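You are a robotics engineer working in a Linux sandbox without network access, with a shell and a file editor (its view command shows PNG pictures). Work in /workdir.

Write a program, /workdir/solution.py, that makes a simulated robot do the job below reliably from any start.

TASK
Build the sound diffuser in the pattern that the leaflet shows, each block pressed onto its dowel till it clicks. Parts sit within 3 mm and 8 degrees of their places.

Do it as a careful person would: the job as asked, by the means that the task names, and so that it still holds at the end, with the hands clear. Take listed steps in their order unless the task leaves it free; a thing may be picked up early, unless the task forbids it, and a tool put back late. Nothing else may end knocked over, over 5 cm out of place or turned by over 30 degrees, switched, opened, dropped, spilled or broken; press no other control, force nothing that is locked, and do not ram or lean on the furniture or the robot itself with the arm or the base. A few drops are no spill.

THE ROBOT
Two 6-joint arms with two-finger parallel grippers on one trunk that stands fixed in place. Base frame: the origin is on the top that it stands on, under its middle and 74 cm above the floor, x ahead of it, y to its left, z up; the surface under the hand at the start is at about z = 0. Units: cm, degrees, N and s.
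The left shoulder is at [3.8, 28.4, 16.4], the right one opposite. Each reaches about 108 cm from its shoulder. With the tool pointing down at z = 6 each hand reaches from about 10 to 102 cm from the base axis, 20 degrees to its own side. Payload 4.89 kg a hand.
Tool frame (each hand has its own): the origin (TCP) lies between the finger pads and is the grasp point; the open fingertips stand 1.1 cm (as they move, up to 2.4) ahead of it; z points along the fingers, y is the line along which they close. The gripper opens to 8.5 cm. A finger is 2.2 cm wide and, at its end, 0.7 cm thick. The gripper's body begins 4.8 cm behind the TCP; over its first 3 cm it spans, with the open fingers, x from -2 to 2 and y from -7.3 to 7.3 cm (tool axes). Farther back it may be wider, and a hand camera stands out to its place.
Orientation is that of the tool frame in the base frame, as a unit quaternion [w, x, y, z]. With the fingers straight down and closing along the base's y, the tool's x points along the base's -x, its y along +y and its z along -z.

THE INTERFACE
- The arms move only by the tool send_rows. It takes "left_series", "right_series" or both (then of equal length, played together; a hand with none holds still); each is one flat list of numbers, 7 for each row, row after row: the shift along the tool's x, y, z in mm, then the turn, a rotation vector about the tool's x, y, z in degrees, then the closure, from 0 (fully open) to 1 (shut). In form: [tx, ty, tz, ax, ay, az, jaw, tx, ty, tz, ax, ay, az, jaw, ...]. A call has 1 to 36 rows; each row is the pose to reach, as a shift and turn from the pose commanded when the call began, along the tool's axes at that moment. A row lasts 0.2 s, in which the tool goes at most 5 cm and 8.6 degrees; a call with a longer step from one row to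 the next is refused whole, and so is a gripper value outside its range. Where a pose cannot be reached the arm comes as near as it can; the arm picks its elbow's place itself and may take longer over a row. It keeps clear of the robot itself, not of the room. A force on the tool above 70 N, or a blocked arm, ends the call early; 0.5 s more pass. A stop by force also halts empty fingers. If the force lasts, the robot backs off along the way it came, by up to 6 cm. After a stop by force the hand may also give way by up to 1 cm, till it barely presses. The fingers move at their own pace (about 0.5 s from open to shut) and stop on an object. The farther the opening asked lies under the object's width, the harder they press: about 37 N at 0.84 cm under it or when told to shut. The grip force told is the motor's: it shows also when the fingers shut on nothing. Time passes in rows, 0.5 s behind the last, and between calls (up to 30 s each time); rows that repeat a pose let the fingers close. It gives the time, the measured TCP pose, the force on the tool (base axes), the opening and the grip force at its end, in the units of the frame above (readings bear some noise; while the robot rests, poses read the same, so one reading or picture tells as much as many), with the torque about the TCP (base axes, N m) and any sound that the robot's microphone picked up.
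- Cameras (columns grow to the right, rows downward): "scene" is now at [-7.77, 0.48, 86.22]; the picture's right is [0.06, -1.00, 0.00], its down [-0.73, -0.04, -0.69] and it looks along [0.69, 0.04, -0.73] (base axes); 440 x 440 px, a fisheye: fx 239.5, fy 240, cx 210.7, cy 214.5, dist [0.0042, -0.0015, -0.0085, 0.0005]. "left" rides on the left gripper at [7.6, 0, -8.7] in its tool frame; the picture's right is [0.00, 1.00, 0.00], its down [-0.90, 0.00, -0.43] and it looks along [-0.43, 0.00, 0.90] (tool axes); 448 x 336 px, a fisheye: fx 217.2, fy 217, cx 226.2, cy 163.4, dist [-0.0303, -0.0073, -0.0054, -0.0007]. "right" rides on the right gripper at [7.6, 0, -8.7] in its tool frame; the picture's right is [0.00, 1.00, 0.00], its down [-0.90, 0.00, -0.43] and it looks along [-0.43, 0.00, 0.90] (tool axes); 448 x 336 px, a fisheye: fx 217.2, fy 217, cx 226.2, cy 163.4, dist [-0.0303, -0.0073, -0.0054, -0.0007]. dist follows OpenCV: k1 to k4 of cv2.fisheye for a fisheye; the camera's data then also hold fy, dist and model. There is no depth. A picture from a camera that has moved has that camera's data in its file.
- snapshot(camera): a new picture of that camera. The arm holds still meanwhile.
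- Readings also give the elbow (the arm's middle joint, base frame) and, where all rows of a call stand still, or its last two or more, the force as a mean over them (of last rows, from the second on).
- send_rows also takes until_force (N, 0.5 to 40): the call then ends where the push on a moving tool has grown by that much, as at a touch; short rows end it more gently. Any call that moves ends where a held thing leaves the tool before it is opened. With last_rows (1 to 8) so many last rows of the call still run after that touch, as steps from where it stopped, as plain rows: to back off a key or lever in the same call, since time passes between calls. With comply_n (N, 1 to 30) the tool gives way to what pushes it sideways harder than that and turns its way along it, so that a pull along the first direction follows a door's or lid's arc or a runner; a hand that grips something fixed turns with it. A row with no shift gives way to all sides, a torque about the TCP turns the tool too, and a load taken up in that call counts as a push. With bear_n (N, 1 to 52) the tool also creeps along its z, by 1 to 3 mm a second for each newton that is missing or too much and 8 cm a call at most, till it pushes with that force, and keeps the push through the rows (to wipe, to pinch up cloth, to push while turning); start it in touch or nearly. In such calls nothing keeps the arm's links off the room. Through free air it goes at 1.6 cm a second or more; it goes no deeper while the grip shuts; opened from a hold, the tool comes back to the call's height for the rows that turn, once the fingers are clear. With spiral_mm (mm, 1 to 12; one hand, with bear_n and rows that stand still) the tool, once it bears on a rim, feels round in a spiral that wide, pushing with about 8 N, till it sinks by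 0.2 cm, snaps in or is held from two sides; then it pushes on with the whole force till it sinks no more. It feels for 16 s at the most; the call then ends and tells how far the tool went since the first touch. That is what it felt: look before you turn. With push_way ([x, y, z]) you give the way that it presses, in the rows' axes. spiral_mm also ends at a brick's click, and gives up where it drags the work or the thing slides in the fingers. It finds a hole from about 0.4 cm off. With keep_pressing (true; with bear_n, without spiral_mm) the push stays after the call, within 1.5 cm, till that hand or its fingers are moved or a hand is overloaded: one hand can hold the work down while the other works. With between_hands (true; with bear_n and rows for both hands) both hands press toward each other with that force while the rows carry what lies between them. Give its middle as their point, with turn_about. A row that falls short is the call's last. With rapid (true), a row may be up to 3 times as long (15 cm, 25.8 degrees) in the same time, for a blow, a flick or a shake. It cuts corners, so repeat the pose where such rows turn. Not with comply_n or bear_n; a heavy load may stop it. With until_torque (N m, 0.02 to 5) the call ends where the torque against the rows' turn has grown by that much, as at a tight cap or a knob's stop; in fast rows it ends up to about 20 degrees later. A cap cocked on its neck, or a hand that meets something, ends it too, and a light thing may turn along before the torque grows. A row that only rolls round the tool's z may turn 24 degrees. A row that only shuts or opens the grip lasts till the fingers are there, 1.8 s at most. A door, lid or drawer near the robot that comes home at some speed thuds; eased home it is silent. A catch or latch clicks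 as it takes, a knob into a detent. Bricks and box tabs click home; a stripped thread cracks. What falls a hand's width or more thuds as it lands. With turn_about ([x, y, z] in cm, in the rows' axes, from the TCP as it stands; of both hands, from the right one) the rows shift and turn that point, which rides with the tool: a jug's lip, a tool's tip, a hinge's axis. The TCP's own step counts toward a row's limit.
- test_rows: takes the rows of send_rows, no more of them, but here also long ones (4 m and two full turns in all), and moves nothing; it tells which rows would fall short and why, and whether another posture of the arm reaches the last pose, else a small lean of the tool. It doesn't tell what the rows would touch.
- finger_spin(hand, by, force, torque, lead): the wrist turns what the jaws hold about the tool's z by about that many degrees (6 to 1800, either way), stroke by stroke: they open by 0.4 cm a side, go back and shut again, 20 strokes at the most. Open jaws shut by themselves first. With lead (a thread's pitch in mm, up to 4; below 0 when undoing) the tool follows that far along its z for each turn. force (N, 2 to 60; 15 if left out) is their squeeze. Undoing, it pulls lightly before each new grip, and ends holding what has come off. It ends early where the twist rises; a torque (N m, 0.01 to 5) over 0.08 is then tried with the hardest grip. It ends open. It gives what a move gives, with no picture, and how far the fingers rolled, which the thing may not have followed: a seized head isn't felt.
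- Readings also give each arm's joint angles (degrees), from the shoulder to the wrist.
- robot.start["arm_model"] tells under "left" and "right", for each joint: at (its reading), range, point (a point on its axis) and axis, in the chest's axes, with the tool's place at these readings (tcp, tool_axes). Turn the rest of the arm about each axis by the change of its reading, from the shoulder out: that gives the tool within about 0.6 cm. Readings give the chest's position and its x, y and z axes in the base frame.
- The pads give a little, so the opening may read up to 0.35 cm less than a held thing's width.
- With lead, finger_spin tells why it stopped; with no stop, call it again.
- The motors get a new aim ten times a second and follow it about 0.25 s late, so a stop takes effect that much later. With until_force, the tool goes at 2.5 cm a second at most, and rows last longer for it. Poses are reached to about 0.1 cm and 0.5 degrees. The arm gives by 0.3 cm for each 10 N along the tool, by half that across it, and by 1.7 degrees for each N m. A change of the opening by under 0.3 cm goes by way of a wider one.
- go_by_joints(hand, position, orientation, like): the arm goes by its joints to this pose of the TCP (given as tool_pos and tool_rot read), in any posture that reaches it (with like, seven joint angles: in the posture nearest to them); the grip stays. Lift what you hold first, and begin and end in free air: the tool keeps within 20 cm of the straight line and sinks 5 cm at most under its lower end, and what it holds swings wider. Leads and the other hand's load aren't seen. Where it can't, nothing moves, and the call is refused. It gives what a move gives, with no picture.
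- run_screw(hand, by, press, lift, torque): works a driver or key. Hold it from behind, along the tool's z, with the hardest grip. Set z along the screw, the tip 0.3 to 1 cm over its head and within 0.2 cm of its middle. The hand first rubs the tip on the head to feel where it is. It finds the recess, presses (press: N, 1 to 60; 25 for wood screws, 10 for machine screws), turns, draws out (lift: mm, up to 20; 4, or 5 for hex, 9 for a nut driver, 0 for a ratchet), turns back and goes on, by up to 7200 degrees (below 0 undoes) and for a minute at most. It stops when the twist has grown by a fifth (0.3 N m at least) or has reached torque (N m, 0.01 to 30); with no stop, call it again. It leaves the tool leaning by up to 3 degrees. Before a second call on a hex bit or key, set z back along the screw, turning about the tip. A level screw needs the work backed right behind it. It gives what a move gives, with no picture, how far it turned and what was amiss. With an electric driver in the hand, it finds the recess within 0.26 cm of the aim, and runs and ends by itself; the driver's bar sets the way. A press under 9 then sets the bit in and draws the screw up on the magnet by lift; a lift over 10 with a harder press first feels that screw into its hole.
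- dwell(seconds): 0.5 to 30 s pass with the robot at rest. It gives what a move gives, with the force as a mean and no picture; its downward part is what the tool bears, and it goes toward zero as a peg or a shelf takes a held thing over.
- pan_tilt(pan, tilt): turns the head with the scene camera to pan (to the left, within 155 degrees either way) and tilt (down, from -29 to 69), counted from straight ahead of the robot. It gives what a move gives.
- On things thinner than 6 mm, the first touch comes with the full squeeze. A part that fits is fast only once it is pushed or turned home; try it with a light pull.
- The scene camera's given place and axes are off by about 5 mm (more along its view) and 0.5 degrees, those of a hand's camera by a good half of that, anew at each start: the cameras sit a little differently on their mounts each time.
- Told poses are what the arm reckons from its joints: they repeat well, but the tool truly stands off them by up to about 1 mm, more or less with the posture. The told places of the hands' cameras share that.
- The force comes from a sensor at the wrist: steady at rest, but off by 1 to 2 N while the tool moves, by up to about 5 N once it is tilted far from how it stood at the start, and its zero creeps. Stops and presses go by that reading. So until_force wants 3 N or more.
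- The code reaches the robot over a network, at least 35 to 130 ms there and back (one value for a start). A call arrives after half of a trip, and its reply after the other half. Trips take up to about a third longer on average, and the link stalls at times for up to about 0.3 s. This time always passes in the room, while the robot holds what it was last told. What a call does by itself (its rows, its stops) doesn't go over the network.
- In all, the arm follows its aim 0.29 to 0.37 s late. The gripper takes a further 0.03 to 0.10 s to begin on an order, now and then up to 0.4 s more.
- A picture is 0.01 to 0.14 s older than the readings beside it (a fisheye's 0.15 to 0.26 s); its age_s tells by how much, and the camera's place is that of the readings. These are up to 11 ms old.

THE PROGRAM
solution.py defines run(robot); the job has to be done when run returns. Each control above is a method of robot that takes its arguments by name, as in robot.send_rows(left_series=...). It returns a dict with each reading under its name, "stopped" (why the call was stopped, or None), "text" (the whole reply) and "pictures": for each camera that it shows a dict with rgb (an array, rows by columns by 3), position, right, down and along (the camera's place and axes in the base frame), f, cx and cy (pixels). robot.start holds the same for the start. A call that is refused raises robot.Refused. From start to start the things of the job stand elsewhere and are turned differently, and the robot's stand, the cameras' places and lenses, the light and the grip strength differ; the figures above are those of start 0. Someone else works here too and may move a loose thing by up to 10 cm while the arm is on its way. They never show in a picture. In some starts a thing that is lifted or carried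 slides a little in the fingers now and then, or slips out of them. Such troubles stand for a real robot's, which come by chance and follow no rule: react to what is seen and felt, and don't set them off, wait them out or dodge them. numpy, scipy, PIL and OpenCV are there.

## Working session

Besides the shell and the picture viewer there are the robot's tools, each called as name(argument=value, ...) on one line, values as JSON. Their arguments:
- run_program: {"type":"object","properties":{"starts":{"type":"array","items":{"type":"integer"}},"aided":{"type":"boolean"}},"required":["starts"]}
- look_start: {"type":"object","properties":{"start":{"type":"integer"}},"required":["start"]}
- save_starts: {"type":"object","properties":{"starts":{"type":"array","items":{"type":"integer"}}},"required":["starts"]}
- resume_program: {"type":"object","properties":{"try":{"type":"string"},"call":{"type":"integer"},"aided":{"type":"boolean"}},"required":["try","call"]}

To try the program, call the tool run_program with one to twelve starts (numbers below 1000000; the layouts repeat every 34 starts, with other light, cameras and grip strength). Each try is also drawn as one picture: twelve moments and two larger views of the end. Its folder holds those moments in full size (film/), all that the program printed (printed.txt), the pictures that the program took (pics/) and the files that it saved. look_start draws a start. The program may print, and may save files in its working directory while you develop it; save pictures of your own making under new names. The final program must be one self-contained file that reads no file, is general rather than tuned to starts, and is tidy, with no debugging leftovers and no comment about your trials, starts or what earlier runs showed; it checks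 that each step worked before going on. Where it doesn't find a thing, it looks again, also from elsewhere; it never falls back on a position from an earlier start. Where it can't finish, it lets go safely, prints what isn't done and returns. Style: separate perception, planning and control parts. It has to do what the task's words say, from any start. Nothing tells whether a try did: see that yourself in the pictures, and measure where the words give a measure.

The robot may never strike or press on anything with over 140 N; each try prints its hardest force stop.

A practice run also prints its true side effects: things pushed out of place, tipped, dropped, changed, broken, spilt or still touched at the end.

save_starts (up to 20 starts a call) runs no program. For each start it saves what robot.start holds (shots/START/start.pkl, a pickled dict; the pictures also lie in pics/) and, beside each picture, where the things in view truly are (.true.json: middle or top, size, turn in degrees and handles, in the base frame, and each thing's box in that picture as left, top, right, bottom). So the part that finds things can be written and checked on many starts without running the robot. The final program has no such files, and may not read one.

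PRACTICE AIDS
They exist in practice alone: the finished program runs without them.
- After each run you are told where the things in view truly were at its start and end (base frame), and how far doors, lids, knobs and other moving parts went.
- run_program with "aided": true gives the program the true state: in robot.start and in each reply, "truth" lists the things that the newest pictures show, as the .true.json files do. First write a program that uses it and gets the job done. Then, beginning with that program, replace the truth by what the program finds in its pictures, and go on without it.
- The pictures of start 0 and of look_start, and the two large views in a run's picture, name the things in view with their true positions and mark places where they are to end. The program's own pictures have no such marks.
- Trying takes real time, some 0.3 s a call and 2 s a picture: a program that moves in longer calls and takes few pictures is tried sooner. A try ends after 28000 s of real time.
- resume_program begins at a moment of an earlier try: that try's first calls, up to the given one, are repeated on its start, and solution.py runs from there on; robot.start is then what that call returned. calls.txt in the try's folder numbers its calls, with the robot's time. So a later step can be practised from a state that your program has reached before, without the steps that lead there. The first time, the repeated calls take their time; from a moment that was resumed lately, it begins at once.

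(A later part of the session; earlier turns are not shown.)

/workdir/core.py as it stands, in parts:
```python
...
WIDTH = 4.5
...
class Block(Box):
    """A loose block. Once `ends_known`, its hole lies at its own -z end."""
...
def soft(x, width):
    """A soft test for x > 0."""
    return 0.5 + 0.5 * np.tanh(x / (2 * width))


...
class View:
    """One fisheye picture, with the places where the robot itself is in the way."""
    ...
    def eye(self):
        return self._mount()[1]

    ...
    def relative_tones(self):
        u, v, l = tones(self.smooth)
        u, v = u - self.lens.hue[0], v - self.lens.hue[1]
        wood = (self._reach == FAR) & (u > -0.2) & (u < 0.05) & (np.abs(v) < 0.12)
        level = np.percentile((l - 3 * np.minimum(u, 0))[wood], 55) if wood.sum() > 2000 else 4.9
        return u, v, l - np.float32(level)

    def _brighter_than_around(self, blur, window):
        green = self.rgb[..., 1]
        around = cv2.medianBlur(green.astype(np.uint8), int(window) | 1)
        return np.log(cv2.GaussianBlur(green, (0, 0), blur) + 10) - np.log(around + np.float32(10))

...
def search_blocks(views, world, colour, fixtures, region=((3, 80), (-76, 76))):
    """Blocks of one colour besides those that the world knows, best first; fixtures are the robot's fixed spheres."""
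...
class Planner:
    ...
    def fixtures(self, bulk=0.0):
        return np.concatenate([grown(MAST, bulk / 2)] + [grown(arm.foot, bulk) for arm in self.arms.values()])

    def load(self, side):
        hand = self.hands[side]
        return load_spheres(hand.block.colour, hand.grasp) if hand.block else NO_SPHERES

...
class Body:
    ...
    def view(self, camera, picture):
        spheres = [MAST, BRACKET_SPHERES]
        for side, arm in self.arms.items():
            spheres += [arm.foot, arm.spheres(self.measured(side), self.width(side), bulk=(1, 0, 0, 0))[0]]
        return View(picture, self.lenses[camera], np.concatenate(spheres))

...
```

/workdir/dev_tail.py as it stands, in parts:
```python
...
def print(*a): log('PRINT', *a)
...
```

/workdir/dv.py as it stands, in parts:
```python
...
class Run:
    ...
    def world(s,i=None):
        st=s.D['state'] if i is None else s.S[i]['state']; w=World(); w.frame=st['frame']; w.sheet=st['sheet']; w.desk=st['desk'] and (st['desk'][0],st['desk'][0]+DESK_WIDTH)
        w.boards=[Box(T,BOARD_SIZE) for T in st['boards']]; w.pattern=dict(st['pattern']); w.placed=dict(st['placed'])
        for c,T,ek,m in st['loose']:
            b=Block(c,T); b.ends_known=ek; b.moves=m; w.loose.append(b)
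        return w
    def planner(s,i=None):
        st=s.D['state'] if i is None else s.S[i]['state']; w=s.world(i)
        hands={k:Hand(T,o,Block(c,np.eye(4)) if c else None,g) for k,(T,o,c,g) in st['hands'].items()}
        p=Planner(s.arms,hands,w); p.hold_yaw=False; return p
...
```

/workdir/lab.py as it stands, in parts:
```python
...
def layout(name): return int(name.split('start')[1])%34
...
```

```bash
cd /workdir; cat parts/p7_task.py
```

```text
# ======================================================================================
# The job: looking about
# ======================================================================================
SURVEY_SPOTS = ((58, 54), (40, 54), (22, 54), (22, 31), (40, 31), (58, 31), (44, 9), (22, 9))  # on the left half
HOLE_CONTRAST = 0.2


class Scout:
    """Decides where to look, and keeps the world model in step with the pictures."""

    def __init__(self, body, planner, world):
        self.body, self.planner, self.world = body, planner, world
        self.lost_near = []  # places from where blocks went missing, still to be looked at
        self.lost_at = []  # all such places
        self.unfound = 0  # blocks that the last thorough search didn't turn up

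    def held(self):
        return [Block(hand.block.colour, hand.T @ inverse(hand.grasp)) for hand in self.body.hands.values() if hand.block]

    def missing(self, colour):
        known = [block.colour for block in self.world.loose + self.held()] + list(self.world.placed.values())
        return EACH - known.count(colour)

    def look_at(self, point, distance, count=1, **wishes):
        """Up to `count` pictures of a point, each from elsewhere."""
        views = []
        for _ in range(count + 2):
            move = self.planner.viewpoint(np.array(point, float), distance, unlike=views, **wishes)
            if not move:
                break
            try:
                go(self.body, self.planner, move)
            except Setback:
                continue
            views.append(self.body.look(move.side))
            if len(views) == count:
                break
        return views

    def sweep(self, distance=44):
        """Pictures of the whole desk."""
        return [view for side, sign in SIDES.items() for x, y in SURVEY_SPOTS
                for view in self.look_at((x, sign * y, 0), distance, sides=[side]) or self.look_at((x, sign * y, 0), distance)]

    def learn_hues(self, views):
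        for lens in self.body.lenses.values():
            lens.learn_hue([view for view in views if view.lens is lens])

    def check_shoulders(self):
        """Finds the tall blocks that a shoulder could sweep away, before either arm turns."""
        body, planner = self.body, self.planner
        views = [body.view(camera, picture) for camera, picture in body.reading.get("pictures", {}).items()]
        for side, hand in body.hands.items():
            for q in planner.unfolding(side, body.joints(side)):
                body.set_joints(side, q)
            with contextlib.suppress(Setback):
                body.travel(side, [straight(hand.T, shifted(hand.T, max(0, 38 - hand.T[2, 3]) * Z))])
        for side, arm in body.arms.items():
            for shape in ((18, 58, 40, 90, 0), (-3, 82, 52, 90, 0), PARKED[0]):
                goal = arm.forward(np.array([(planner.joints(side)[0], *shape)]))[0]
                legs = planner.route(side, goal, beside=planner.body_spheres(other(side)))
                with contextlib.suppress(Setback):
                    body.travel(side, legs or [])
                if legs and shape is not PARKED[0]:
                    views.append(body.look(side))
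        body.turn_head(0, 62)
        views.append(body.look("scene"))
        self.learn_hues(views)
        for colour in ("blue", "black"):
            self.world.loose += search_blocks(views, self.world, colour, planner.fixtures(), ((3, 34), (-70, 70)))
        planner.hold_yaw = False

    def survey(self):
        """Finds all the things of the job and reads the leaflet."""
        world = self.world
        self.check_shoulders()
        for distance in (44, 50, 46):
            views = self.sweep(distance)
            self.learn_hues(views)
            world.desk, world.sheet = search_desk(views), search_sheet(views)
            frame = search_frame(views, world)
            if world.sheet is not None and frame.support > 0.2:
                break
        else:
            raise Stuck("the frame or the leaflet isn't to be seen")
        world.frame = frame.T
        views = self.calibrate(views)
        world.boards = search_boards(views, world)
        world.loose = []
        self.add_blocks(views)
        self.read_pattern(views)

    def calibrate(self, views):
        """Learns from pictures of the frame how the hand cameras sit; gives the pictures that still show it truly."""
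        world = self.world
        for _ in range(3):
            close = [view for side in SIDES for view in self.look_at(apply(world.frame, 2 * Z), 25, 3, sides=[side])]
            latest = search_frame(close[-2:] or views, world)
            moved = latest.support > 0.2 and gap(latest.T, world.frame)[0] > 1.5
            frame = None if moved else calibrate_lenses(views + close, world)
            if frame is not None:
                world.frame = frame @ flat_pose(0, 0, 0 if hanger_lead(views + close, frame, world.loose) > 0 else 180)
                return views + close
            views = self.sweep()
            world.frame = search_frame(views, world).T
        raise Stuck("the frame isn't to be seen well")

    def read_pattern(self, views):
        """Reads the leaflet till three pictures agree."""
        world = self.world
        chart, readings = apply(world.sheet, (*CHART_AT, 1.0)), []
        for distance in (30, 24, 36, None):
            readings += filter(None, (read_chart(view, world.sheet, world.loose) for view in views))
            likeliest_reading = max(readings, key=readings.count, default=None)
            if readings.count(likeliest_reading) >= (3 if distance else 1):
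                world.pattern = likeliest_reading
                return
            views = self.look_at(chart, distance, 2, way=world.sheet[:3, 2] + 0.3 * Z, spread=15) if distance else []
        raise Stuck("the leaflet's pattern can't be read")

    def add_blocks(self, views, near=None, radius=0.0):
        """Adds the missing blocks that these pictures show, all over the desk or near a point."""
        region = {} if near is None else {"region": [(middle - radius, middle + radius) for middle in near[:2]]}
        for colour in ("orange", "blue", "black", "cream"):
            if views and self.missing(colour) > 0:
                self.world.loose += search_blocks(views, self.world, colour, self.planner.fixtures(), **region)

    def examine_doubtful(self):
        """Takes a close look at blocks that the pictures leave in doubt, and drops those that are too many."""
        world = self.world
        for block in sorted(world.loose, key=lambda block: block.support):
            if not block.examined and (block.support < 0.65 or self.missing(block.colour) < 0):
                block.examined = True
                views = self.look_at(block.centre, 26, 2, but=block)
                if views:
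                    world.loose.remove(block)
                    region = [(middle - 10, middle + 10) for middle in block.centre[:2]]
                    for found in search_blocks(views, world, block.colour, self.planner.fixtures(), region):
                        found.examined, found.moves = True, block.moves
                        world.loose.append(found)
        for block in sorted(world.loose, key=lambda block: block.support):
            if self.missing(block.colour) < 0:
                world.loose.remove(block)

    def doubt_all(self):
        """Has the blocks that are due, and all that may be in their way, looked at anew."""
        due = [block for block in self.world.loose if block.colour == self.world.due()]
        for block in due + self.planner.hindrances(due):
            block.examined, block.support = False, 0.0
        self.unfound = 0

    def find_blocks(self):
        """Looks for the blocks that are missing: near where they were, all over the desk, then in its hidden corners."""
        def lacking():
            self.examine_doubtful()
            return sum(self.missing(colour) for colour in COLOURS)

        views = []
        while self.lost_near:
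            point = self.lost_near.pop() * (1, 1, 0) + 3 * Z
            if lacking() > self.unfound:
                views = self.look_at(point, 36, 3)
                self.confirm_frame(views)
                self.add_blocks(views, point, 24)
        world = self.world
        if lacking() > self.unfound or not any(block.colour == world.due() for block in world.loose):
            views += self.sweep(46)
            self.confirm_frame(views)
            world.boards = search_boards(views, world)
            self.add_blocks(views)
            spots = grid(np.arange(5, 76, 3), np.arange(world.desk[0] + 2, world.desk[1] - 2, 3), [2.5])
            spots = spots[np.min([box.distance(spots) for box in world.screens() + world.leaflet_boxes()], axis=0) > 1.5]
            for _ in range(14):
                if not lacking():
                    break
                seen = sum(view.sees(spots, world.screens()) * (30 / np.linalg.norm(spots - view.eye, axis=1)) ** 2 for view in views)
                spot = spots[np.argmin(seen)]
                spots = spots[np.linalg.norm(spots - spot, axis=1) > 9]
                close = self.look_at(spot, 32)
                views += close
                self.add_blocks(close, spot, 20)
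        self.unfound = lacking()

    def confirm_frame(self, views):
        """Finds the frame anew if the nearest of these pictures shows its place, but not the frame."""
        world = self.world
        for view in best_views(views, apply(world.frame, 3 * Z), [], 1):
            if view.sees(world.frame_boxes()[0].corners()).mean() > 0.7 and track_frame(view, world, self.held()) is None:
                self.find_frame()

    def find_frame(self):
        world = self.world
        middle = world.frame[:3, 3]
        views = self.look_at(middle + 4 * Z, 40, 2)
        fit = search_frame(views, world, *[(c - 16, c + 16) for c in middle[:2]])
        if fit.support < 0.5:
            fit = search_frame(self.sweep(46), world)
        if fit.support < 0.35:
            raise Setback("the frame isn't to be seen")
        world.frame = fit.T

    def lose(self, block):
        self.world.loose.remove(block)
        self.lost_near.append(block.centre)
        self.lost_at.append(block.centre)

    def keeps_turning_up(self, block):
        """Whether a block was missed at its place, and found there again, so often that one picture can't refute it."""
        return sum(np.linalg.norm(block.centre - place) < 0.8 for place in self.lost_at) >= 2

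    def review(self, view, but=None):
        """Forgets the blocks that a picture shows to be gone from their places."""
        for block in list(self.world.loose):
            screens = self.world.screens(block) + self.held()
            if block is not but and not self.keeps_turning_up(block) and seems_gone(view, block, screens):
                self.lose(block)

    def track_block(self, block, view):
        """Refines a block's pose and ends from a close picture."""
        world = self.world
        self.review(view, block)
        screens = world.screens(block)
        supports = screens + world.boards + world.frame_boxes()
        fit = refit_block([view], block.colour, block.T, screens, supports)
        unmoved = fit_block([view], block.colour, block.T, screens, (0.4, 0.3, 0.25), 0.7)
        if unmoved.support > fit.support and gap(unmoved.T, block.T)[0] < 0.3:
            fit = unmoved
        if fit.support > 0.5 and could_rest(Block(block.colour, fit.T), world, screens):
            joint = fit_block([view] + block.views[:3], block.colour, fit.T, screens, (0.4, 0.3, 0.25), 0.7)
            agreed = joint.support > fit.support - 0.2 and gap(joint.T, fit.T)[0] < 0.5
            same_axis = fit.T[:3, 2] @ block.T[:3, 2] > 0.8
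            block.T, block.views = (joint.T, [view] + block.views) if agreed else (fit.T, [view])
            block.T, block.ends_known = settled(block, world), block.ends_known and same_axis
        elif not (shows_edges(view, block, screens) or self.keeps_turning_up(block)):
            self.lose(block)
            raise Setback(f"the {block.colour} block isn't where it was")
        if not block.ends_known and block.T[2, 2] < -0.5:
            block.turn_ends()
        for end in (1, -1):
            contrast = hole_contrast(view, block, end, screens)
            if contrast is not None:
                if (contrast > HOLE_CONTRAST) == (end == 1):
                    block.turn_ends()
                block.ends_known = True
                break

    def seek_hole(self, block):
        """Looks at an end of a lying block, to see whether that is the one with the hole."""
        block.ends_sought = True
        middle = apply(self.world.frame, 0 * Z)
        for end in sorted((1, -1), key=lambda end: -end * block.T[:3, 2] @ (unit(middle - block.centre) + 3 * Z)):
            normal = end * block.T[:3, 2]
            point = block.centre + (block.half[2] + 0.6) * normal
            if not block.ends_known and normal[2] > -0.25:
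                for view in self.look_at(point, 19, way=normal + 0.85 * Z, spread=8, but=block):
                    self.track_block(block, view)

    def track_held(self, side, view):
        """Measures how the block sits in the fingers."""
        hand, tool = self.body.hands[side], self.body.measured(side)
        fit = fit_held(view, hand.block.colour, tool @ inverse(hand.grasp))
        if fit.support > 0.35:
            hand.grasp = inverse(fit.T) @ tool


# ======================================================================================
# The job: building
# ======================================================================================
MOST_STEPS = 220


class Builder:
    def __init__(self, robot):
        self.world, self.body = World(), Body(robot)
        self.planner = Planner(self.body.arms, self.body.hands, self.world)
        self.scout = Scout(self.body, self.planner, self.world)
        self.misses = 0  # of the held block at the dowel
        self.fresh_looks = 0  # at the whole desk, since a block last clicked home

    def build(self):
        for _ in range(MOST_STEPS):
            try:
                side = self.busy_hand()
                if not self.world.pattern:
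                    self.scout.survey()
                elif side:
                    self.deliver(side)
                elif self.world.due():
                    self.fetch()
                else:
                    return
            except Setback as setback:
                print("Trying again:", setback)
        raise Stuck("too many tries")

    def busy_hand(self):
        """The hand that holds a block, if any; one that has lost its block is opened."""
        for side, hand in self.body.hands.items():
            if hand.block and self.body.holds_block(side):
                return side
            if hand.block:
                print(f"The {hand.block.colour} block has slipped out of the {side} hand.")
                self.scout.lost_near.append(apply(hand.T @ inverse(hand.grasp), 0 * Z))
                hand.block = None
                self.body.travel(side, [straight(hand.T, shifted(hand.T, max(0, 20 - hand.T[2, 3]) * Z))])
                self.body.grip(side, FULL_OPENING)
        return None

    def is_ready(self, move):
        distance, angle = gap(self.body.hands[move.side].T, move.ready)
        return distance < 3.5 and angle < 12

    def fetch(self):
        """Goes to the next block, looks at it and takes it."""
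        scout, planner = self.scout, self.planner
        scout.find_blocks()
        move = planner.next_pick()
        if not move:
            self.fresh_looks += 1
            if self.fresh_looks > 2:
                raise Stuck(f"no {self.world.due()} block can be found or reached")
            scout.doubt_all()
            planner.failures.clear()
            return
        block = move.block
        if block.turns_left() == 1 and not (block.ends_known or block.ends_sought):
            scout.seek_hole(block)
            return
        go(self.body, planner, move)
        scout.track_block(block, self.body.look(move.side))
        if not scout.lost_near:
            move = planner.next_pick()
            if move and move.block is block and self.is_ready(move):
                (self.take if move.slide is None else self.drag)(move)

    def drag(self, move):
        """Slides a block along under the shut fingertips, and has it looked at anew."""
        body, side, block = self.body, move.side, move.block
        self.planner.drags += 1
        go(body, self.planner, move)
        body.grip(side, 0)
        if not body.feel(side, [shifted(move.goal, Z)], 6) and body.feel(side, [shifted(move.goal, -1.5 * Z)], 4, 0.25):
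            body.wipe(side, move.slide)
            block.T, block.views = shifted(block.T, move.slide / 2), []
        else:
            self.planner.failures.append((side, move.goal))
        block.examined, block.support = False, 0.0
        body.relax(side)
        self.withdraw(side, backed(body.hands[side].T, 7))

    def take(self, move):
        body, planner, side, block = self.body, self.planner, move.side, move.block
        hand = body.hands[side]
        go(body, planner, move)
        body.grip(side, move.opening)
        arrived = not body.feel(side, [move.goal], 6) and gap(body.measured(side), move.goal)[0] < 0.5
        if arrived:
            body.grip(side, 0)
        if not body.holds_block(side):
            planner.failures.append((side, move.goal))
            body.grip(side, min(FULL_OPENING, max(move.opening, body.width(side) + 0.8)))
            self.withdraw(side, move.ready)
            self.scout.lose(block)
            raise Setback(f"the {block.colour} block wasn't grasped")
        lift = planner.lift(side, move.goal, block)
        self.world.loose.remove(block)
        hand.block, hand.grasp, self.misses = block, centred(inverse(block.T) @ move.goal), 0
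        cell = self.cell_under(block)
        if cell and self.holds_fast(side):
            self.leave_on(side, cell)
            return
        body.travel(side, [lift], 2.5)
        self.scout.track_held(side, body.look(side))

    def withdraw(self, side, to):
        """Draws the empty hand back, and opens it."""
        self.body.travel(side, [straight(self.body.hands[side].T, to)], 2.5)
        self.body.grip(side, FULL_OPENING)

    def cell_under(self, block):
        """The free cell of its own colour on which a block sits home, if any."""
        return next((cell for cell in self.world.free_cells(block.colour) if block.turns_left() == 0
                     and gap(self.world.frame @ seat(cell, block.colour), block.T)[0] < 0.4), None)

    def holds_fast(self, side):
        """Tries the held block with a light pull."""
        body = self.body
        body.relax(side)
        seated = body.hands[side].T
        fast = body.feel(side, [shifted(seated, 0.9 * Z)], 4.5, 0.15) and body.holds_block(side)
        if fast:
            body.follow(side, [[seated]], 0.3)
        return fast

    def deliver(self, side):
        """Takes the held block to its dowel, or else to a free spot."""
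        body, planner, scout, world = self.body, self.planner, self.scout, self.world
        hand = body.hands[side]
        move = hand.block.colour == world.due() and self.misses < 4 and planner.seating(side)
        if not move:
            self.set_down(side)
            return
        go(body, planner, move)
        view = body.look(side)
        scout.track_held(side, view)
        scout.review(view)
        frame = track_frame(view, world, scout.held())
        if frame is None:
            planner.failures.append((side, move.goal))
            scout.find_frame()
            raise Setback("the frame wasn't where it had been")
        world.frame = frame
        move = planner.seating(side)
        if move and self.is_ready(move):
            self.press_on(move)

    def press_on(self, move):
        """Lowers the held block between its neighbours, and presses it onto the dowel till it clicks."""
        body, side = self.body, move.side
        hand = body.hands[side]

        def height():
            return body.measured(side)[2, 3] - move.goal[2, 3]

        path = self.planner.descent(move)
        over = shifted(path[0], (move.ready[2, 3] - path[0][2, 3]) * Z)
        body.clicked = False
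        body.travel(side, [straight(hand.T, over)], 1.5)
        if not body.feel(side, path, 6, 0.35):
            body.feel(side, [shifted(move.goal, -0.7 * Z)], 12, 0.15)
        before = np.inf
        while not body.clicked and body.holds_block(side) and 0.5 < height() < before - 0.5:
            before = height()
            body.search_hole(side)
        if not body.clicked and body.holds_block(side) and height() < 0.5:
            body.feel(side, [shifted(hand.T, -0.9 * Z)], 18, 0.15)
        if body.holds_block(side) and (body.clicked or (height() < 0.5 and self.holds_fast(side))):
            self.leave_on(side, move.cell)
            return
        self.misses += 1
        if self.misses > 1:
            self.planner.failures.append((side, move.goal))
        body.travel(side, [straight(hand.T, shifted(hand.T, (move.ready[2, 3] - hand.T[2, 3]) * Z))], 1.0)
        if body.holds_block(side):
            raise Setback("the block didn't click home")

    def leave_on(self, side, cell):
        body, hand = self.body, self.body.hands[side]
        self.world.placed[cell], hand.block = hand.block.colour, None
        self.fresh_looks = self.planner.drags = 0
        body.relax(side)
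        body.grip(side, RELEASE_OPENING)
        self.withdraw(side, shifted(hand.T, max(5, TRAVEL_HEIGHT + 2.5 - hand.T[2, 3]) * Z))

    def set_down(self, side):
        """Puts the held block down on a free spot, and lets go of it once the desk bears it."""
        body, planner, scout = self.body, self.planner, self.scout
        hand = body.hands[side]
        for looked in (False, True):
            move = planner.set_down(side)
            if not move:
                self.let_go(side)
                raise Setback("there was no way to a free spot")
            go(body, planner, move)
            if not looked:
                view = body.look(side)
                scout.track_held(side, view)
                scout.review(view)
        borne = body.feel(side, [shifted(move.goal, -1.6 * Z)], 4, 0.25)
        if not body.holds_block(side):
            return
        if not borne or body.measured(side)[2, 3] > move.goal[2, 3] + 1.5:
            planner.failures.append((side, move.goal))
            body.travel(side, [straight(hand.T, move.ready)], 1.5)
            raise Setback("the spot isn't as it looked")
        block, hand.block = hand.block, None
        block.T, block.views, block.moves = hand.T @ inverse(hand.grasp), [], block.moves + 1
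        block.T = settled(block, self.world)
        self.world.loose.append(block)
        body.relax(side)
        body.grip(side, 7.0)
        self.withdraw(side, backed(hand.T, 9))

    def let_go(self, side):
        """Lowers the held block where it is, till something bears it, and lets go of it."""
        body, hand = self.body, self.body.hands[side]
        body.feel(side, [shifted(hand.T, -hand.T[2, 3] * Z)], 4)
        self.planner.failures += [(side, hand.T)] * 2
        self.scout.lost_near.append(hand.T[:3, 3])
        hand.block = None
        body.relax(side)
        body.grip(side, RELEASE_OPENING)
        self.withdraw(side, shifted(hand.T, TRAVEL_HEIGHT * Z))

    def finish(self):
        """Lets go of what is still held, takes the hands away, and tells what isn't done."""
        for attempt in range(6):
            try:
                side = self.busy_hand()
                if side:
                    (self.set_down if attempt < 3 else self.let_go)(side)
                    continue
                for side in SIDES:
                    legs = self.planner.parking(side)
                    if legs and not self.planner.is_parked(side):
                        self.body.travel(side, legs)
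                break
            except Setback as trouble:
                print("While clearing the hands:", trouble)
        left = [cell for cell in CELLS if cell not in self.world.placed]
        print(f"Not done: the dowels at (row, column) {left} have no block." if left else "All twelve blocks have clicked home.")


def run(robot):
    builder = Builder(robot)
    try:
        builder.build()
    except (Setback, Stuck) as reason:
        print("Stopping:", reason)
    builder.finish()
```

```bash
cd /workdir; cat parts/p0_head.py parts/p3_world.py; cat lab.py dv.py dev_tail.py; ls runs | wc -l; du -sh runs; df -h . | tail -1
```

```text
"""Builds the sound diffuser: twelve blocks go onto the dowels of the frame, as the leaflet shows.

Parts: geometry, the robot's model, the world model, perception, planning, control, and the job itself.
Units are cm, degrees and N, in the base frame.
"""
import contextlib
import functools
import itertools
from dataclasses import dataclass

import cv2
import numpy as np
from scipy import ndimage
from scipy.optimize import least_squares
from scipy.spatial.transform import Rotation

# ======================================================================================
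# The things of the job
# ======================================================================================
WIDTH = 4.5
HEIGHTS = {"cream": 3.0, "orange": 5.5, "blue": 8.0, "black": 10.5}  # in the order of the leaflet's steps
COLOURS = list(HEIGHTS)
EDGE_INSET = 0.018  # a block's edges show this far inside its nominal size
EACH = 3  # blocks of each colour
CELLS = [(row, column) for row in range(3) for column in range(4)]  # row 0 lies at the hanger
PITCH, PLATE_TOP, RIM_TOP = 4.7, 2.0, 2.3
DOWEL_RADIUS, DOWEL_EDGE, DOWEL_TOP = 0.39, 2.95, 3.2  # a chamfer lies between its edge and its top
FRAME_SIZE = (21.2, 16.5, RIM_TOP)
HANGER = Box(pose(p=(0, 9.8, 1.0)), (4.8, 3.1, 2.0))  # in the frame's own axes
BOARD_SIZE = (31.0, 28.0, 1.1)
SHEET_SIZE, SHEET_SLOPE = (42.0, 31.2), 58.0
CHART_AT, CHART_PITCH = (13.0, 5.9), 2.5  # the view from above, on the sheet
DESK_WIDTH = 121.0


def block_size(colour):
    return WIDTH, WIDTH, HEIGHTS[colour]


def cell_offset(cell):
    """Place of a cell from the middle of the grid, in pitches."""
    return np.array([cell[1] - 1.5, 1.0 - cell[0]])


def seat(cell, colour):
    """Pose of a block that sits home on its dowel, in the frame's own axes."""
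    return pose(p=(*PITCH * cell_offset(cell), PLATE_TOP + HEIGHTS[colour] / 2))


class Block(Box):
    """A loose block. Once `ends_known`, its hole lies at its own -z end."""

    def __init__(self, colour, T, support=1.0, views=()):
        super().__init__(T, block_size(colour))
        self.colour, self.support, self.views = colour, support, list(views)
        self.ends_known = self.ends_sought = self.examined = False
        self.moves = 0  # how often the robot has set it down

    def turn_ends(self):
        self.T = self.T @ pose(turn(X, 180))

    def turns_left(self):
        """Quarter turns that bring the hole down: 0 standing, 1 lying, 2 on its head."""
        return int(np.round(angle_between(self.T[:3, 2], Z) / 90))


class World:
    def __init__(self):
        self.frame = None  # pose of the middle of the dowel grid; +y points to the hanger
        self.sheet = None  # pose of the middle of the leaflet's lower edge; z is the sheet's normal
        self.desk = None  # y of the desk's right and left edges
        self.boards, self.loose = [], []
        self.pattern, self.placed = {}, {}  # cell: colour

    def due(self):
        """The colour of the leaflet's step that is next; None when all are done."""
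        return next((colour for colour in COLOURS if list(self.placed.values()).count(colour) < EACH), None)

    def free_cells(self, colour):
        return [cell for cell in CELLS if self.pattern[cell] == colour and cell not in self.placed]

    def on_desk(self, points, inset):
        right, left = self.desk or (-99, 99)
        return (points[..., 1] > right + inset) & (points[..., 1] < left + 2 - inset)

    def board_edge(self, points):
        """Level distance from the nearest board's edge; below 0 over a board."""
        far = np.full(np.shape(points)[:-1], 99.0)
        return np.min([far] + [Box(board.T, (*BOARD_SIZE[:2], 99)).distance(points) for board in self.boards], axis=0)

    def placed_boxes(self, frame=None):
        frame = self.frame if frame is None else frame
        return [Box(frame @ seat(cell, colour), block_size(colour)) for cell, colour in self.placed.items()]

    def frame_boxes(self):
        """The plate, its hanger and the free dowels."""
        if self.frame is None:
            return []
        dowels = [Box(self.frame @ pose(p=(*PITCH * cell_offset(cell), DOWEL_TOP / 2)), (2 * DOWEL_RADIUS, 2 * DOWEL_RADIUS, DOWEL_TOP))
                  for cell in CELLS if cell not in self.placed]
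        return [Box(self.frame @ pose(p=(0, 0, RIM_TOP / 2)), FRAME_SIZE), Box(self.frame @ HANGER.T, 2 * HANGER.half), *dowels]

    def leaflet_boxes(self):
        """The leaning sheet, and the stand behind it."""
        if self.sheet is None:
            return []
        width, length = SHEET_SIZE
        upright = self.sheet @ pose(turn(X, -SHEET_SLOPE))
        return [Box(self.sheet @ pose(p=(0, length / 2, -0.5)), (width, length, 1.0)),
                Box(upright @ pose(p=(0, 12.5, 4)), (width, 15, 8)), Box(upright @ pose(p=(0, 16.5, 9)), (width, 8, 18))]

    def keep_out(self):
        """The neighbouring benches with what stands on them, and wherever the leaflet may be till it is found."""
        right, left = self.desk or (-50, 46)
        zones = [((-20, -150, 0), (100, right, 12.5)), ((-20, -150, 0), (100, right - 5, 31)), ((2, -150, 0), (23, right - 1, 29.5)),
                 ((-20, left + 4, 0), (100, 150, 7)), ((-20, left + 8, 0), (100, 150, 28))]
        if self.sheet is None:
            zones.append(((44, -45, 0), (100, 45, 27)))
        return [Box.between(*zone) for zone in zones]

    def standing_boxes(self):
        """All but the loose blocks."""
        return self.frame_boxes() + self.placed_boxes() + self.leaflet_boxes() + self.boards + self.keep_out() + [BRACKET]

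    def screens(self, but=None):
        """What may hide something from a camera."""
        return [block for block in self.loose if block is not but] + self.placed_boxes() + self.leaflet_boxes()[:1] + [BRACKET]
"""labels per layout, and the survey views of each run"""
import os; os.environ['OMP_NUM_THREADS']='1'; os.environ['OPENBLAS_NUM_THREADS']='1'
from dv import *
import collections
def layout(name): return int(name.split('start')[1])%34
def names(): return [d.split('/')[1] for d in sorted(glob.glob('runs/*/dev.pkl'))]
def first(R): return next((i for i,s in enumerate(R.S) if s['state']['pattern']),None)
def truths():
    T=collections.defaultdict(list)
    for d in glob.glob('shots/*/start.pkl'):
        n=int(d.split('/')[1])
        for t in tools.truth(n):
            if t['name']=='diffuser block' and not any(np.linalg.norm(np.subtract(t['centre'],o['centre']))<0.5 for o in T[n%34]): T[n%34].append(t)
    return T
if __name__=='__main__':
    T=truths(); L={}; use=[]
    for name in names():
        R=Run(name); i=first(R); k=layout(name)
        if i is None: continue
        use.append((name,i)); w=R.world(i)
        for b in w.loose:
            for j,t in enumerate(T[k]):
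                d=np.linalg.norm(b.centre-t['centre'])
                if t['size'][2]==HEIGHTS[b.colour] and d<L.get((k,j),(0.6,))[0]: L[k,j]=(d,b.colour,b.T)
    labels={k:[L[k,j][1:] for j in range(len(T[k])) if (k,j) in L] for k in T}
    print({k:(len(T[k]),len(labels[k])) for k in sorted(T) if len(labels[k])!=12}, len(use))
    pickle.dump((labels,use),open('lab.pkl','wb'))
from core import *; import tools, pickle, time, sys, glob
from off import tpose, draw
np.set_printoptions(precision=2, suppress=True, linewidth=200)
class Run:
    def __init__(s, name):
        s.path=glob.glob('runs/'+name)[0]; s.D=pickle.load(open(s.path+'/dev.pkl','rb')); s.S=s.D['shots']
        st=tools.start(0); s.arms={k:Arm(k,st) for k in SIDES}
    def view(s,i):
        sh=s.S[i]; r=sh['reading']; pic=dict(sh['pic']); pic['rgb']=cv2.imdecode(sh['png'],1)
        sp=np.concatenate([MAST,BRACKET_SPHERES]+[s.arms[k].spheres(tpose(r,k),r[k+'_grip_width'],(1,0,0,0))[0] for k in SIDES]+[a.foot for a in s.arms.values()])
        if not hasattr(s,'lenses'):
            s.lenses={}
            for c,(e,h) in s.D['state']['lenses'].items():
                l=Lens(); l.error=e; l.hue=h; s.lenses[c]=l
        v=View(pic,s.lenses[sh['cam']],sp); v.cam=sh['cam']; v.reading=r; v.state=sh['state']; v.n=i; return v
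    def world(s,i=None):
        st=s.D['state'] if i is None else s.S[i]['state']; w=World(); w.frame=st['frame']; w.sheet=st['sheet']; w.desk=st['desk'] and (st['desk'][0],st['desk'][0]+DESK_WIDTH)
        w.boards=[Box(T,BOARD_SIZE) for T in st['boards']]; w.pattern=dict(st['pattern']); w.placed=dict(st['placed'])
        for c,T,ek,m in st['loose']:
            b=Block(c,T); b.ends_known=ek; b.moves=m; w.loose.append(b)
        return w
    def planner(s,i=None):
        st=s.D['state'] if i is None else s.S[i]['state']; w=s.world(i)
        hands={k:Hand(T,o,Block(c,np.eye(4)) if c else None,g) for k,(T,o,c,g) in st['hands'].items()}
        p=Planner(s.arms,hands,w); p.hold_yaw=False; return p
    def img(s,i,sc=1,boxes=True):
        v=s.view(i); im=np.ascontiguousarray(cv2.resize(v.rgb.astype(np.uint8),None,fx=sc,fy=sc,interpolation=cv2.INTER_CUBIC))
        if boxes:
            w=s.world(i)
            for b in w.loose+w.placed_boxes()+w.frame_boxes()[:1]:
                if v.sees(b.centre[None]).all() or True:
                    if (b.centre-v.eye)@v.axes[2]>2: draw(im,v,b,(0,255,0),sc)
            for k,(T,o,c,g) in v.state['hands'].items():
                if c: draw(im,v,Box(tpose(v.reading,k)@inverse(g),block_size(c)),(255,0,255),sc)
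        cv2.putText(im,f"{i} {v.cam} t={v.reading['t']:.0f}",(4,14),0,0.45,(255,255,0),1); return im
def save(ims,path,cols=3):
    h=max(i.shape[0] for i in ims); w=max(i.shape[1] for i in ims); rows=(len(ims)+cols-1)//cols
    M=np.zeros((rows*h,cols*w,3),np.uint8)
    for k,i in enumerate(ims): M[k//cols*h:k//cols*h+i.shape[0],k%cols*w:k%cols*w+i.shape[1]]=i
    cv2.imwrite(path,M[...,::-1])
if __name__=='__main__':
    R=Run(sys.argv[1]); save([R.img(int(i),1,sys.argv[2]=='b') for i in sys.argv[3:]],'v/a.png',min(3,len(sys.argv)-3))


# ---------------- dev instrumentation
import pickle, time, traceback, builtins
np.set_printoptions(precision=2, suppress=True, linewidth=200)
_S = dict(shots=[], t0=time.time(), b=None, calls=0)
def log(*a):
    b = _S['b']
    with open('log.txt', 'a') as f: builtins.print(f"[{b.body.reading['t'] if b else 0:.0f} p{len(_S['shots'])}]", *a, file=f)
def print(*a): log('PRINT', *a)
def bs(b): return f"{b.colour}{b.centre} t{angle_between(b.T[:3,2],Z):.0f} s{b.support:.2f}"
def gs(g): return f"{g[:3,3]} {rotvec(g[:3,:3]@DOWN.T)}"
def spy(owner, name, after):
    f = getattr(owner, name) if owner else globals()[name]
    def g(*a, **k):
        t = time.process_time(); r = f(*a, **k); after(r, time.process_time() - t, *a, **k); return r
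    setattr(owner, name, g) if owner else globals().__setitem__(name, g)
def _state():
    b = _S['b']; w = b.world
    return dict(frame=w.frame, sheet=w.sheet, desk=w.desk, boards=[x.T for x in w.boards], loose=[(x.colour, x.T, x.ends_known, x.moves) for x in w.loose], pattern=dict(w.pattern), placed=dict(w.placed),
                hands={s: (h.T, h.opening, h.block.colour if h.block else None, h.grasp) for s, h in b.body.hands.items()}, lenses={c: (l.error, l.hue) for c, l in b.body.lenses.items()})
def _view(r, dt, self, camera, picture):
    r.n = len(_S['shots'])
    _S['shots'].append(dict(cam=camera, pic={k: v for k, v in picture.items() if k != 'rgb'}, png=cv2.imencode('.png', np.asarray(picture['rgb'], np.uint8))[1], tag='',
                            reading={k: v for k, v in self.reading.items() if k not in ('pictures', 'arm_model', 'truth', 'text')}, state=_state()))
spy(Body, 'view', _view)
def _send(r, dt, self, side, poses, **o):
    _S['calls'] += 1; R = self.reading
    if R['stopped'] or R.get('heard') or 'bear_n' in o: log('  send', side[0], o.get('until_force', 'spiral' if o else ''), 'p', R[side + '_tool_pos'], 'F', R[side + '_ft_force'], 'w', R[side + '_grip_width'], (R['stopped'] or '').replace('stopped in row', '').replace('the force on the tool changed', 'F')[:(150 if 'bear_n' in o else 24 if o else 90)], R.get('heard'))
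    elif gap(self.measured(side), poses[-1])[0] > 0.5: log('  SHORT', side[0], poses[-1][:3, 3], R[side + '_tool_pos'], R[side + '_joint angles'], R['text'][:200])
spy(Body, 'send', _send)
spy(Body, 'set_joints', lambda r, dt, s, side, q: log('  JOINTS', side[0], q, s.joints(side), s.reading[side + '_tool_pos'], s.reading['stopped']))
spy(Scout, 'check_shoulders', lambda r, dt, s: log('shoulders', [bs(b) for b in s.world.loose], [s.planner.free_yaws(k) for k in SIDES]))
spy(Scout, 'survey', lambda r, dt, s: log('survey', s.world.desk, s.world.frame[:2, 3], round(heading(s.world.frame[:, 0]), 1), ''.join(c[:3][-1] + c[0] for c in s.world.pattern.values()), [l.error[:3] for l in s.body.lenses.values()], '\n   ' + '\n   '.join(bs(b) for b in s.world.loose)))
spy(Scout, 'look_at', lambda r, dt, s, p, d, n=1, **k: log('look_at', np.array(p), d, len(r), 'of', n) if d < 43 or not r else 0)
spy(Scout, 'add_blocks', lambda r, dt, s, v, near=None, radius=0: log('add', near, {c: s.missing(c) for c in COLOURS if s.missing(c)}))
spy(Scout, 'lose', lambda r, dt, s, b: log('LOSE', bs(b)))
spy(Scout, 'find_frame', lambda r, dt, s: log('FINDFRAME', s.world.frame[:2, 3], round(heading(s.world.frame[:, 0]), 1)))
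spy(Scout, 'track_block', lambda r, dt, s, b, v: log('tracked', bs(b), b.ends_known, len(b.views)))
spy(None, 'hole_contrast', lambda r, dt, v, b, e, s: log('  hole', b.colour, e, round(r, 3), 't', round(angle_between(b.T[:3, 2], Z))) if r is not None else 0)
spy(None, 'fit_held', lambda r, dt, v, c, T: log('  held', c, round(r.support, 2), r.count, (inverse(T) @ r.T)[:3, 3], rotvec((inverse(T) @ r.T)[:3, :3])))
spy(None, 'track_frame', lambda r, dt, v, w, o=(): log('  frame', None if r is None else ((inverse(w.frame) @ r)[:2, 3], round(heading((inverse(w.frame) @ r)[:, 0]), 2)), round(fit_frame([v], w, w.frame if r is None else r, (.15,), o).support, 2)))
spy(Planner, 'next_pick', lambda r, dt, s: log('pick', r and (r.side, bs(r.block), r.opening, 'tilt', round(tilt(r.goal)), 'pitch', round(tilt(inverse(r.block.T) @ r.goal))), f'{dt:.1f}s'))
spy(Planner, 'set_down', lambda r, dt, s, side: log('set_down', r and (r.goal[:3, 3], round(tilt(r.goal))), f'{dt:.1f}s'))
spy(Planner, 'seating', lambda r, dt, s, side: log('NO SEATING', gs(s.hands[side].grasp)) if not r and tilt(s.hands[side].grasp) < 25 else 0)
spy(Builder, 'leave_on', lambda r, dt, s, side, cell: log('PLACED', cell, s.world.placed[cell], len(s.world.placed)))
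_po = Builder.press_on
def _p(self, move): _S['goal'] = move.goal; _S['sp'] = 0; return _po(self, move)
Builder.press_on = _p
_lo = Builder.leave_on
def _l(self, side, cell):
    if 'goal' in _S: log('  ERR', side[0], self.body.hands[side].block.colour, (inverse(_S['goal']) @ self.body.measured(side))[:3, 3], 'spirals', _S['sp'], 'pitch', round(tilt(self.body.hands[side].grasp)))
    return _lo(self, side, cell)
Builder.leave_on = _l
spy(Body, 'search_hole', lambda r, dt, s, side: _S.__setitem__('sp', _S['sp'] + 1))
_init = Builder.__init__
def _i(self, robot): _init(self, robot); _S['b'] = self
Builder.__init__ = _i
_fetch = Builder.fetch
def _f(self):
    if self.body.reading['t'] > 1500: raise Stuck('DEV LIMIT')
    return _fetch(self)
Builder.fetch = _f
_run = run
def run(robot):
    try: _run(robot)
    except Exception: log('CRASH', traceback.format_exc())
    log('END placed', len(_S['b'].world.placed), 'calls', _S['calls'], 'real', round(time.time() - _S['t0']), 'cpu', round(time.process_time()))
    pickle.dump(dict(shots=_S['shots'], state=_state()), open('dev.pkl', 'wb'))
167
6.5G	runs
/dev/vda        252G  8.1G   74G  10% /
```

```bash
cd /workdir; for f in t24.py t25.py t26.py t28.py t29.py t23.py ed.py; do echo "== $f"; cat $f; done; cat mk.sh dev.sh
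```

```text
== t24.py
from dv import *
R=Run('033_start133'); T=flat_pose(32.5,-21.9,-124,2.6)
top=apply(T,grid([-1.3,0,1.3],[-1.3,0,1.3],[1.5])); ring=np.array([32.5,-21.9,1.1])+5.5*compass(12)
ims=[]
for i in range(8,52):
    v=R.view(i)
    if v.sees(top).all():
        t=v.relative_tones(); f=lambda P:np.array([np.median(v.sample(a,P)) for a in t])
        print(i,v.eye.round(),f(top),f(ring),v.sample(v.looks('cream'),top).mean().round(2))
        if i in (20,21,23,36,37,40): ims+= [v.rgb.astype(np.uint8),np.dstack([v.looks('cream')*255]*3).astype(np.uint8)]
save(ims[:8],'v/a.png',4)
== t25.py
from lab import *
import multiprocessing as mp
labels,use=pickle.load(open('lab.pkl','rb'))
def feats(v):
    u,vv,l=v.relative_tones()
    window=int(np.clip(2.8*WIDTH*v._focal[0]/max(v.eye[2]-3,1),21,201))|1
    sm=cv2.GaussianBlur(v.rgb,(0,0),1.2)
    a=tones(sm); b=tones(cv2.medianBlur(v.rgb.astype(np.uint8),window).astype(np.float32))
    return [u,vv,l]+[x-y for x,y in zip(a,b)]+[v.looks('cream'),sm[...,0]]
def job(a):
    n,(name,i)=a; R=Run(name); w=R.world(i); rng=np.random.default_rng(0)
    bl=[Block(c,T) for c,T in labels[layout(name)]]; P=[];N=[]
    for k in range(8,i):
        if R.S[k]['cam']=='scene': continue
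        v=R.view(k); F=feats(v)
        for j,b in enumerate(bl):
            if b.colour!='cream': continue
            ax=np.abs(b.T[2,:3]).argmax(); o=[x for x in range(3) if x!=ax]; pts=np.zeros((16,3)); pts[:,ax]=np.sign(b.T[2,ax])*b.half[ax]
            pts[:,o]=grid(*[np.linspace(-.6,.6,4)]*2,[0])[:,:2]*b.half[o]; pts=apply(b.T,pts)
            if v.sees(pts,[x for x in bl if x is not b]+w.leaflet_boxes()[:1]).all() and angle_between(v.eye-b.centre,Z)<50:
                P.append(np.column_stack([v.sample(f.astype(np.float32),pts) for f in F]+[np.full(16,x) for x in (n,j,k,w.board_edge(b.centre)<0)]))
        pts=np.column_stack([rng.uniform(3,70,900),rng.uniform(w.desk[0]+2,w.desk[1]-2,900),np.zeros(900)])
        ok=v.sees(pts,[Box(b.T,2*b.half+1) for b in bl]+w.leaflet_boxes())&(unit(v.eye-pts)[:,2]>0.64)
        pts=pts[ok]
        N.append(np.column_stack([v.sample(f.astype(np.float32),pts) for f in F]+[np.full(len(pts),n),np.full(len(pts),-1),np.full(len(pts),k),w.board_edge(pts)<0]))
    return np.concatenate(P).astype(np.float32),np.concatenate(N).astype(np.float32)
if __name__=='__main__':
    with mp.Pool(2) as Pl: out=Pl.map(job,list(enumerate(use)))
    P=np.concatenate([o[0] for o in out]); N=np.concatenate([o[1] for o in out]); print(P.shape,N.shape); np.savez('cream.npz',P=P,N=N)
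== t26.py
import numpy as np, cv2
D=np.load('cream.npz'); P,N=D['P'],D['N']
nm=['u','v','l','du','dv','dl']
rng={'u':(-.2,.2),'v':(-.25,.25),'l':(-1.2,1),'du':(-.15,.25),'dv':(-.2,.3),'dl':(-.6,1.3),'h':(-.2,.2),'dh':(-.15,.25)}
def col(A,k): return A[:,0]-.35*A[:,1] if k=='h' else A[:,3]-.35*A[:,4] if k=='dh' else A[:,nm.index(k)]
ims=[]
for a,b in (('l','h'),('dl','dh'),('dl','du'),('h','dh'),('dl','dv'),('dl','h')):
    im=np.zeros((400,440,3))
    for A,c in ((P[P[:,11]==0],1),(P[P[:,11]==1],2),(N,0)):
        H=np.histogram2d(col(A,b),col(A,a),(100,110),(rng[b],rng[a]))[0][::-1]
        im[...,c]=cv2.resize(np.log1p(H)/np.log1p(H.max()),(440,400),interpolation=0)
    im=(im*255).astype(np.uint8).copy()
    x0=int(-rng[a][0]/(rng[a][1]-rng[a][0])*440); y0=400-int(-rng[b][0]/(rng[b][1]-rng[b][0])*400)
    cv2.line(im,(x0,0),(x0,400),(128,128,128)); cv2.line(im,(0,y0),(440,y0),(128,128,128))
    cv2.putText(im,f'x {a} {rng[a]} y {b} {rng[b]}',(4,14),0,.45,(255,255,255)); ims.append(im)
cv2.imwrite('v/a.png',np.vstack([np.hstack(ims[:3]),np.hstack(ims[3:])])[...,::-1])
== t28.py
exec(open('t27.py').read().split('for f,x0')[0])
import pickle
labels,use=pickle.load(open('lab.pkl','rb'))
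for nm_,p in (('old',P[:,6]),('f1',f1(P,[.41,-.029,.017,.205]))):
    m=np.bincount(inv,p)/cnt
    for k in np.argsort(m)[:8]:
        A=P[inv==k]; print(nm_,use[int(ks[k]//100)][0],int(ks[k]%100),m[k].round(2),len(A)//16,np.median(A[:,:6],0).round(2),A[0,11], np.median(A[:,7]).round())
== t29.py
exec(open('t27.py').read().split('def f1')[0])
def base(A):
    u,v,l,du,dv,dl=A[:,:6].T
    return soft(0.19-np.abs(v+.04),.025)*soft(l+.9,.1), soft(A[:,7]-248,2)
def g1(A,x):
    u,v,l,du,dv,dl=A[:,:6].T; b,g=base(A)
    return np.maximum(g,soft(u-x[0]*v-x[1]*l-x[2],.008)*b)*soft(dl-x[3],.03)
def g2(A,x):
    u,v,l,du,dv,dl=A[:,:6].T; b,g=base(A)
    return np.maximum(g,soft(u-x[0]*v-x[1]*l-x[2],.008)*b*soft(du-x[4]*dv-x[5],.008))*soft(dl-x[3],.03)
def g3(A,x):
    u,v,l,du,dv,dl=A[:,:6].T; b,g=base(A)
    return np.maximum(g,soft(u-x[0]*v-x[1]*l-x[2]+x[4]*np.clip(du,0,.1),.008)*b)*soft(dl-x[3],.03)
def g4(A,x):
    u,v,l,du,dv,dl=A[:,:6].T; b,g=base(A)
    return np.maximum(g,soft(u-x[0]*v-x[1]*l-x[2]+x[4]*np.clip(dl,0,.4),.008)*b)*soft(dl-x[3],.03)
for f,x0 in ((g1,[.35,.04,.015,.1]),(g2,[.35,.04,.01,.1,.3,.015]),(g3,[.35,.04,.025,.1,.2]),(g4,[.35,.04,.025,.1,.05])):
    def loss(x):
        p=f(P,x); m=np.bincount(inv,p)/cnt
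        return np.mean((1-m)**4)**.25*.3+f(N,x).mean()
    r=minimize(loss,x0,method='Nelder-Mead',options=dict(maxfev=400)); print(r.x.round(3),round(r.fun,4)); rep(f.__name__,f(P,r.x),f(N,r.x))
== t23.py
"""replay single-picture tracking; list the cases where the old pose has more support than the chosen one"""
import os; os.environ['OMP_NUM_THREADS']='1'
from dv import *
import re, multiprocessing as mp
def job(d):
    name=d.split('/')[1]; R=Run(name); out=[]; n=0
    for l in open(R.path+'/log.txt'):
        m=re.match(r'\[(\d+) p(\d+)\] tracked (\w+)\[(.*?)\]',l)
        if not m: continue
        i=int(m[2])-1; c=m[3]; pos=np.array(m[4].split(),float); w=R.world(i); v=R.view(i)
        b=min((b for b in w.loose if b.colour==c),key=lambda b:np.linalg.norm(b.centre-pos)); n+=1
        if np.linalg.norm(b.centre-pos)<0.45: continue
        scr=w.screens(b); sup=scr+w.boards+w.frame_boxes()
        fit=refit_block([v],c,b.T,scr,sup); kept=fit_block([v],c,b.T,scr,(0.4,0.3,0.25),0.7)
        out.append(f"{name} {i} {c} {b.centre} -> {fit.T[:3,3]} s{fit.support:.2f} st{steadiness(c,fit.T,sup)} | kept d{gap(kept.T,b.T)[0]:.2f} s{kept.support:.2f} st{steadiness(c,kept.T,sup)}"+(' <<<' if gap(kept.T,b.T)[0]<0.4 and kept.support>fit.support-0.06 else ''))
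    return n,out
if __name__=='__main__':
    ds=[d for d in sorted(glob.glob('runs/*/dev.pkl')) if d.split('/')[1]>='021']
    N=0; A=[]
    with mp.Pool(2) as P:
        for n,out in P.imap(job,ds): N+=n; A+=out
    print(N,len(A)); print('\n'.join(a for a in A if '<<<' in a)); open('/tmp/t23.txt','w').write('\n'.join(A))
== ed.py
def sub(path, a, b):
    import glob
    path=glob.glob('/workdir/parts/'+path+'*')[0] if not path.endswith('.py') else path
    s=open(path).read(); assert s.count(a)==1, (path, a[:60], s.count(a)); open(path,'w').write(s.replace(a,b))
cat parts/p0_head.py parts/p1_geometry.py parts/p2_robot.py parts/p3_world.py parts/p4a_views.py parts/p4b_finders.py $(ls parts/p5*.py parts/p6*.py parts/p7*.py 2>/dev/null) > core.py
sh mk.sh; cat core.py dev_tail.py > solution.py; python3 -m py_compile solution.py
```

```bash
cd /workdir; cat > variants.py <<'E'
import core, numpy as np, cv2
from core import soft, WIDTH
old=core.View.looks
def make(fn):
    def looks(self, material):
        if material!='cream': return old(self,material)
        key=material,self.lens.hue,fn.__name__
        if key not in self._looks:
            u,v,l=self.relative_tones()
            glare = soft(self.smooth[..., 0] - 248, 2) * soft(self.smooth[..., 1] - 228, 4)
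            window = np.clip(2.8 * WIDTH * self._focal[0] / max(self.eye[2] - 3, 1), 21, 201)
            self._looks[key]=fn(u,v,l,self._brighter_than_around(1.2, window),glare).astype(np.float32)
        return self._looks[key]
    return looks
def base(v,l): return soft(0.19-np.abs(v+.04),.025)*soft(l+.9,.1)
def o(u,v,l,dl,g): return np.maximum(g,soft(u-0.35*v+0.08*l-0.025,.012)*soft(0.19-np.abs(v+.04),.025)*soft(l+.6,.1))*(0.45+0.55*soft(dl-0.08,0.02))
def g1(u,v,l,dl,g): return np.maximum(g,soft(u-0.36*v-0.012*l-0.013,.008)*base(v,l))*soft(dl-0.19,.03)
def g4(u,v,l,dl,g): return np.maximum(g,soft(u-0.376*v-0.016*l-0.047+0.1*np.clip(dl,0,.4),.008)*base(v,l))*soft(dl-0.13,.03)
def g5(u,v,l,dl,g): return np.maximum(g,soft(u-0.36*v-0.012*l-0.013,.008)*base(v,l))*(0.25+0.75*soft(dl-0.14,.03))
def g6(u,v,l,dl,g): return np.maximum(g,soft(u-0.376*v-0.016*l-0.047+0.1*np.clip(dl,0,.4),.008)*base(v,l))*(0.45+0.55*soft(dl-0.1,.03))
def use(name): core.View.looks=make(globals()[name])
E
cat > t30.py <<'E'
"""survey search for cream with variants"""
from lab import *
import variants, multiprocessing as mp
labels,use=pickle.load(open('lab.pkl','rb'))
V=sys.argv[1].split(',')
def job(a):
    name,i=a; R=Run(name); w=R.world(i); pl=R.planner(i)
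    L=labels[layout(name)]; views=[R.view(k) for k in range(8,i)]
    true=[T[:3,3] for c,T in L if c=='cream']; out={}
    for vn in V:
        variants.use(vn); w.loose=[Block(c,T) for c,T in L if c!='cream']
        found=search_blocks(views,w,'cream',pl.fixtures())
        out[vn]=([(b.centre,b.support,min(np.linalg.norm(b.centre-t) for t in true)) for b in found],len(true))
        for v in views: v._looks={}
    return name,out
if __name__=='__main__':
    use=[u for u in use if u[0]>='020'][::int(sys.argv[2])]
    with mp.Pool(2) as P: res=P.map(job,use,1)
    pickle.dump(res,open('/tmp/t30_%s.pkl'%sys.argv[1],'wb'))
    for vn in V:
        s=[];ph=[];miss=[];err=[]
        for name,out in res:
            f,n=out[vn]; good=[x for x in f if x[2]<1.0]; s+=[x[1] for x in good]; err+=[x[2] for x in good]
            if len(good)<n: miss.append(name)
            ph+=[(name,round(x[1],2),round(x[2],1)) for x in f if x[2]>=1.0]
        print(vn,len(res),'found',len(s),'support pct',np.percentile(s,[0,2,10,50]).round(2),'err',np.percentile(err,[50,90,99]).round(2),'miss',miss,'\n  phantoms',len(ph),sorted(ph,key=lambda p:-p[1])[:12])
E
time python3 t30.py o,g1,g4,g5,g6 8
```

```text
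o 12 found 36 support pct [0.68 0.73 0.79 0.86] err [0.09 0.17 0.29] miss [] 
  phantoms 0 []
g1 12 found 36 support pct [0.55 0.61 0.79 0.87] err [0.09 0.17 0.28] miss [] 
  phantoms 0 []
g4 12 found 36 support pct [0.57 0.63 0.79 0.87] err [0.09 0.17 0.28] miss [] 
  phantoms 1 [('032_start129', np.float64(0.34), np.float64(25.7))]
g5 12 found 36 support pct [0.68 0.74 0.79 0.87] err [0.09 0.17 0.28] miss [] 
  phantoms 0 []
g6 12 found 36 support pct [0.65 0.67 0.79 0.87] err [0.09 0.17 0.28] miss [] 
  phantoms 1 [('032_start129', np.float64(0.33), np.float64(25.7))]
real	1m18.724s
user	2m29.499s
sys	0m2.541s
```

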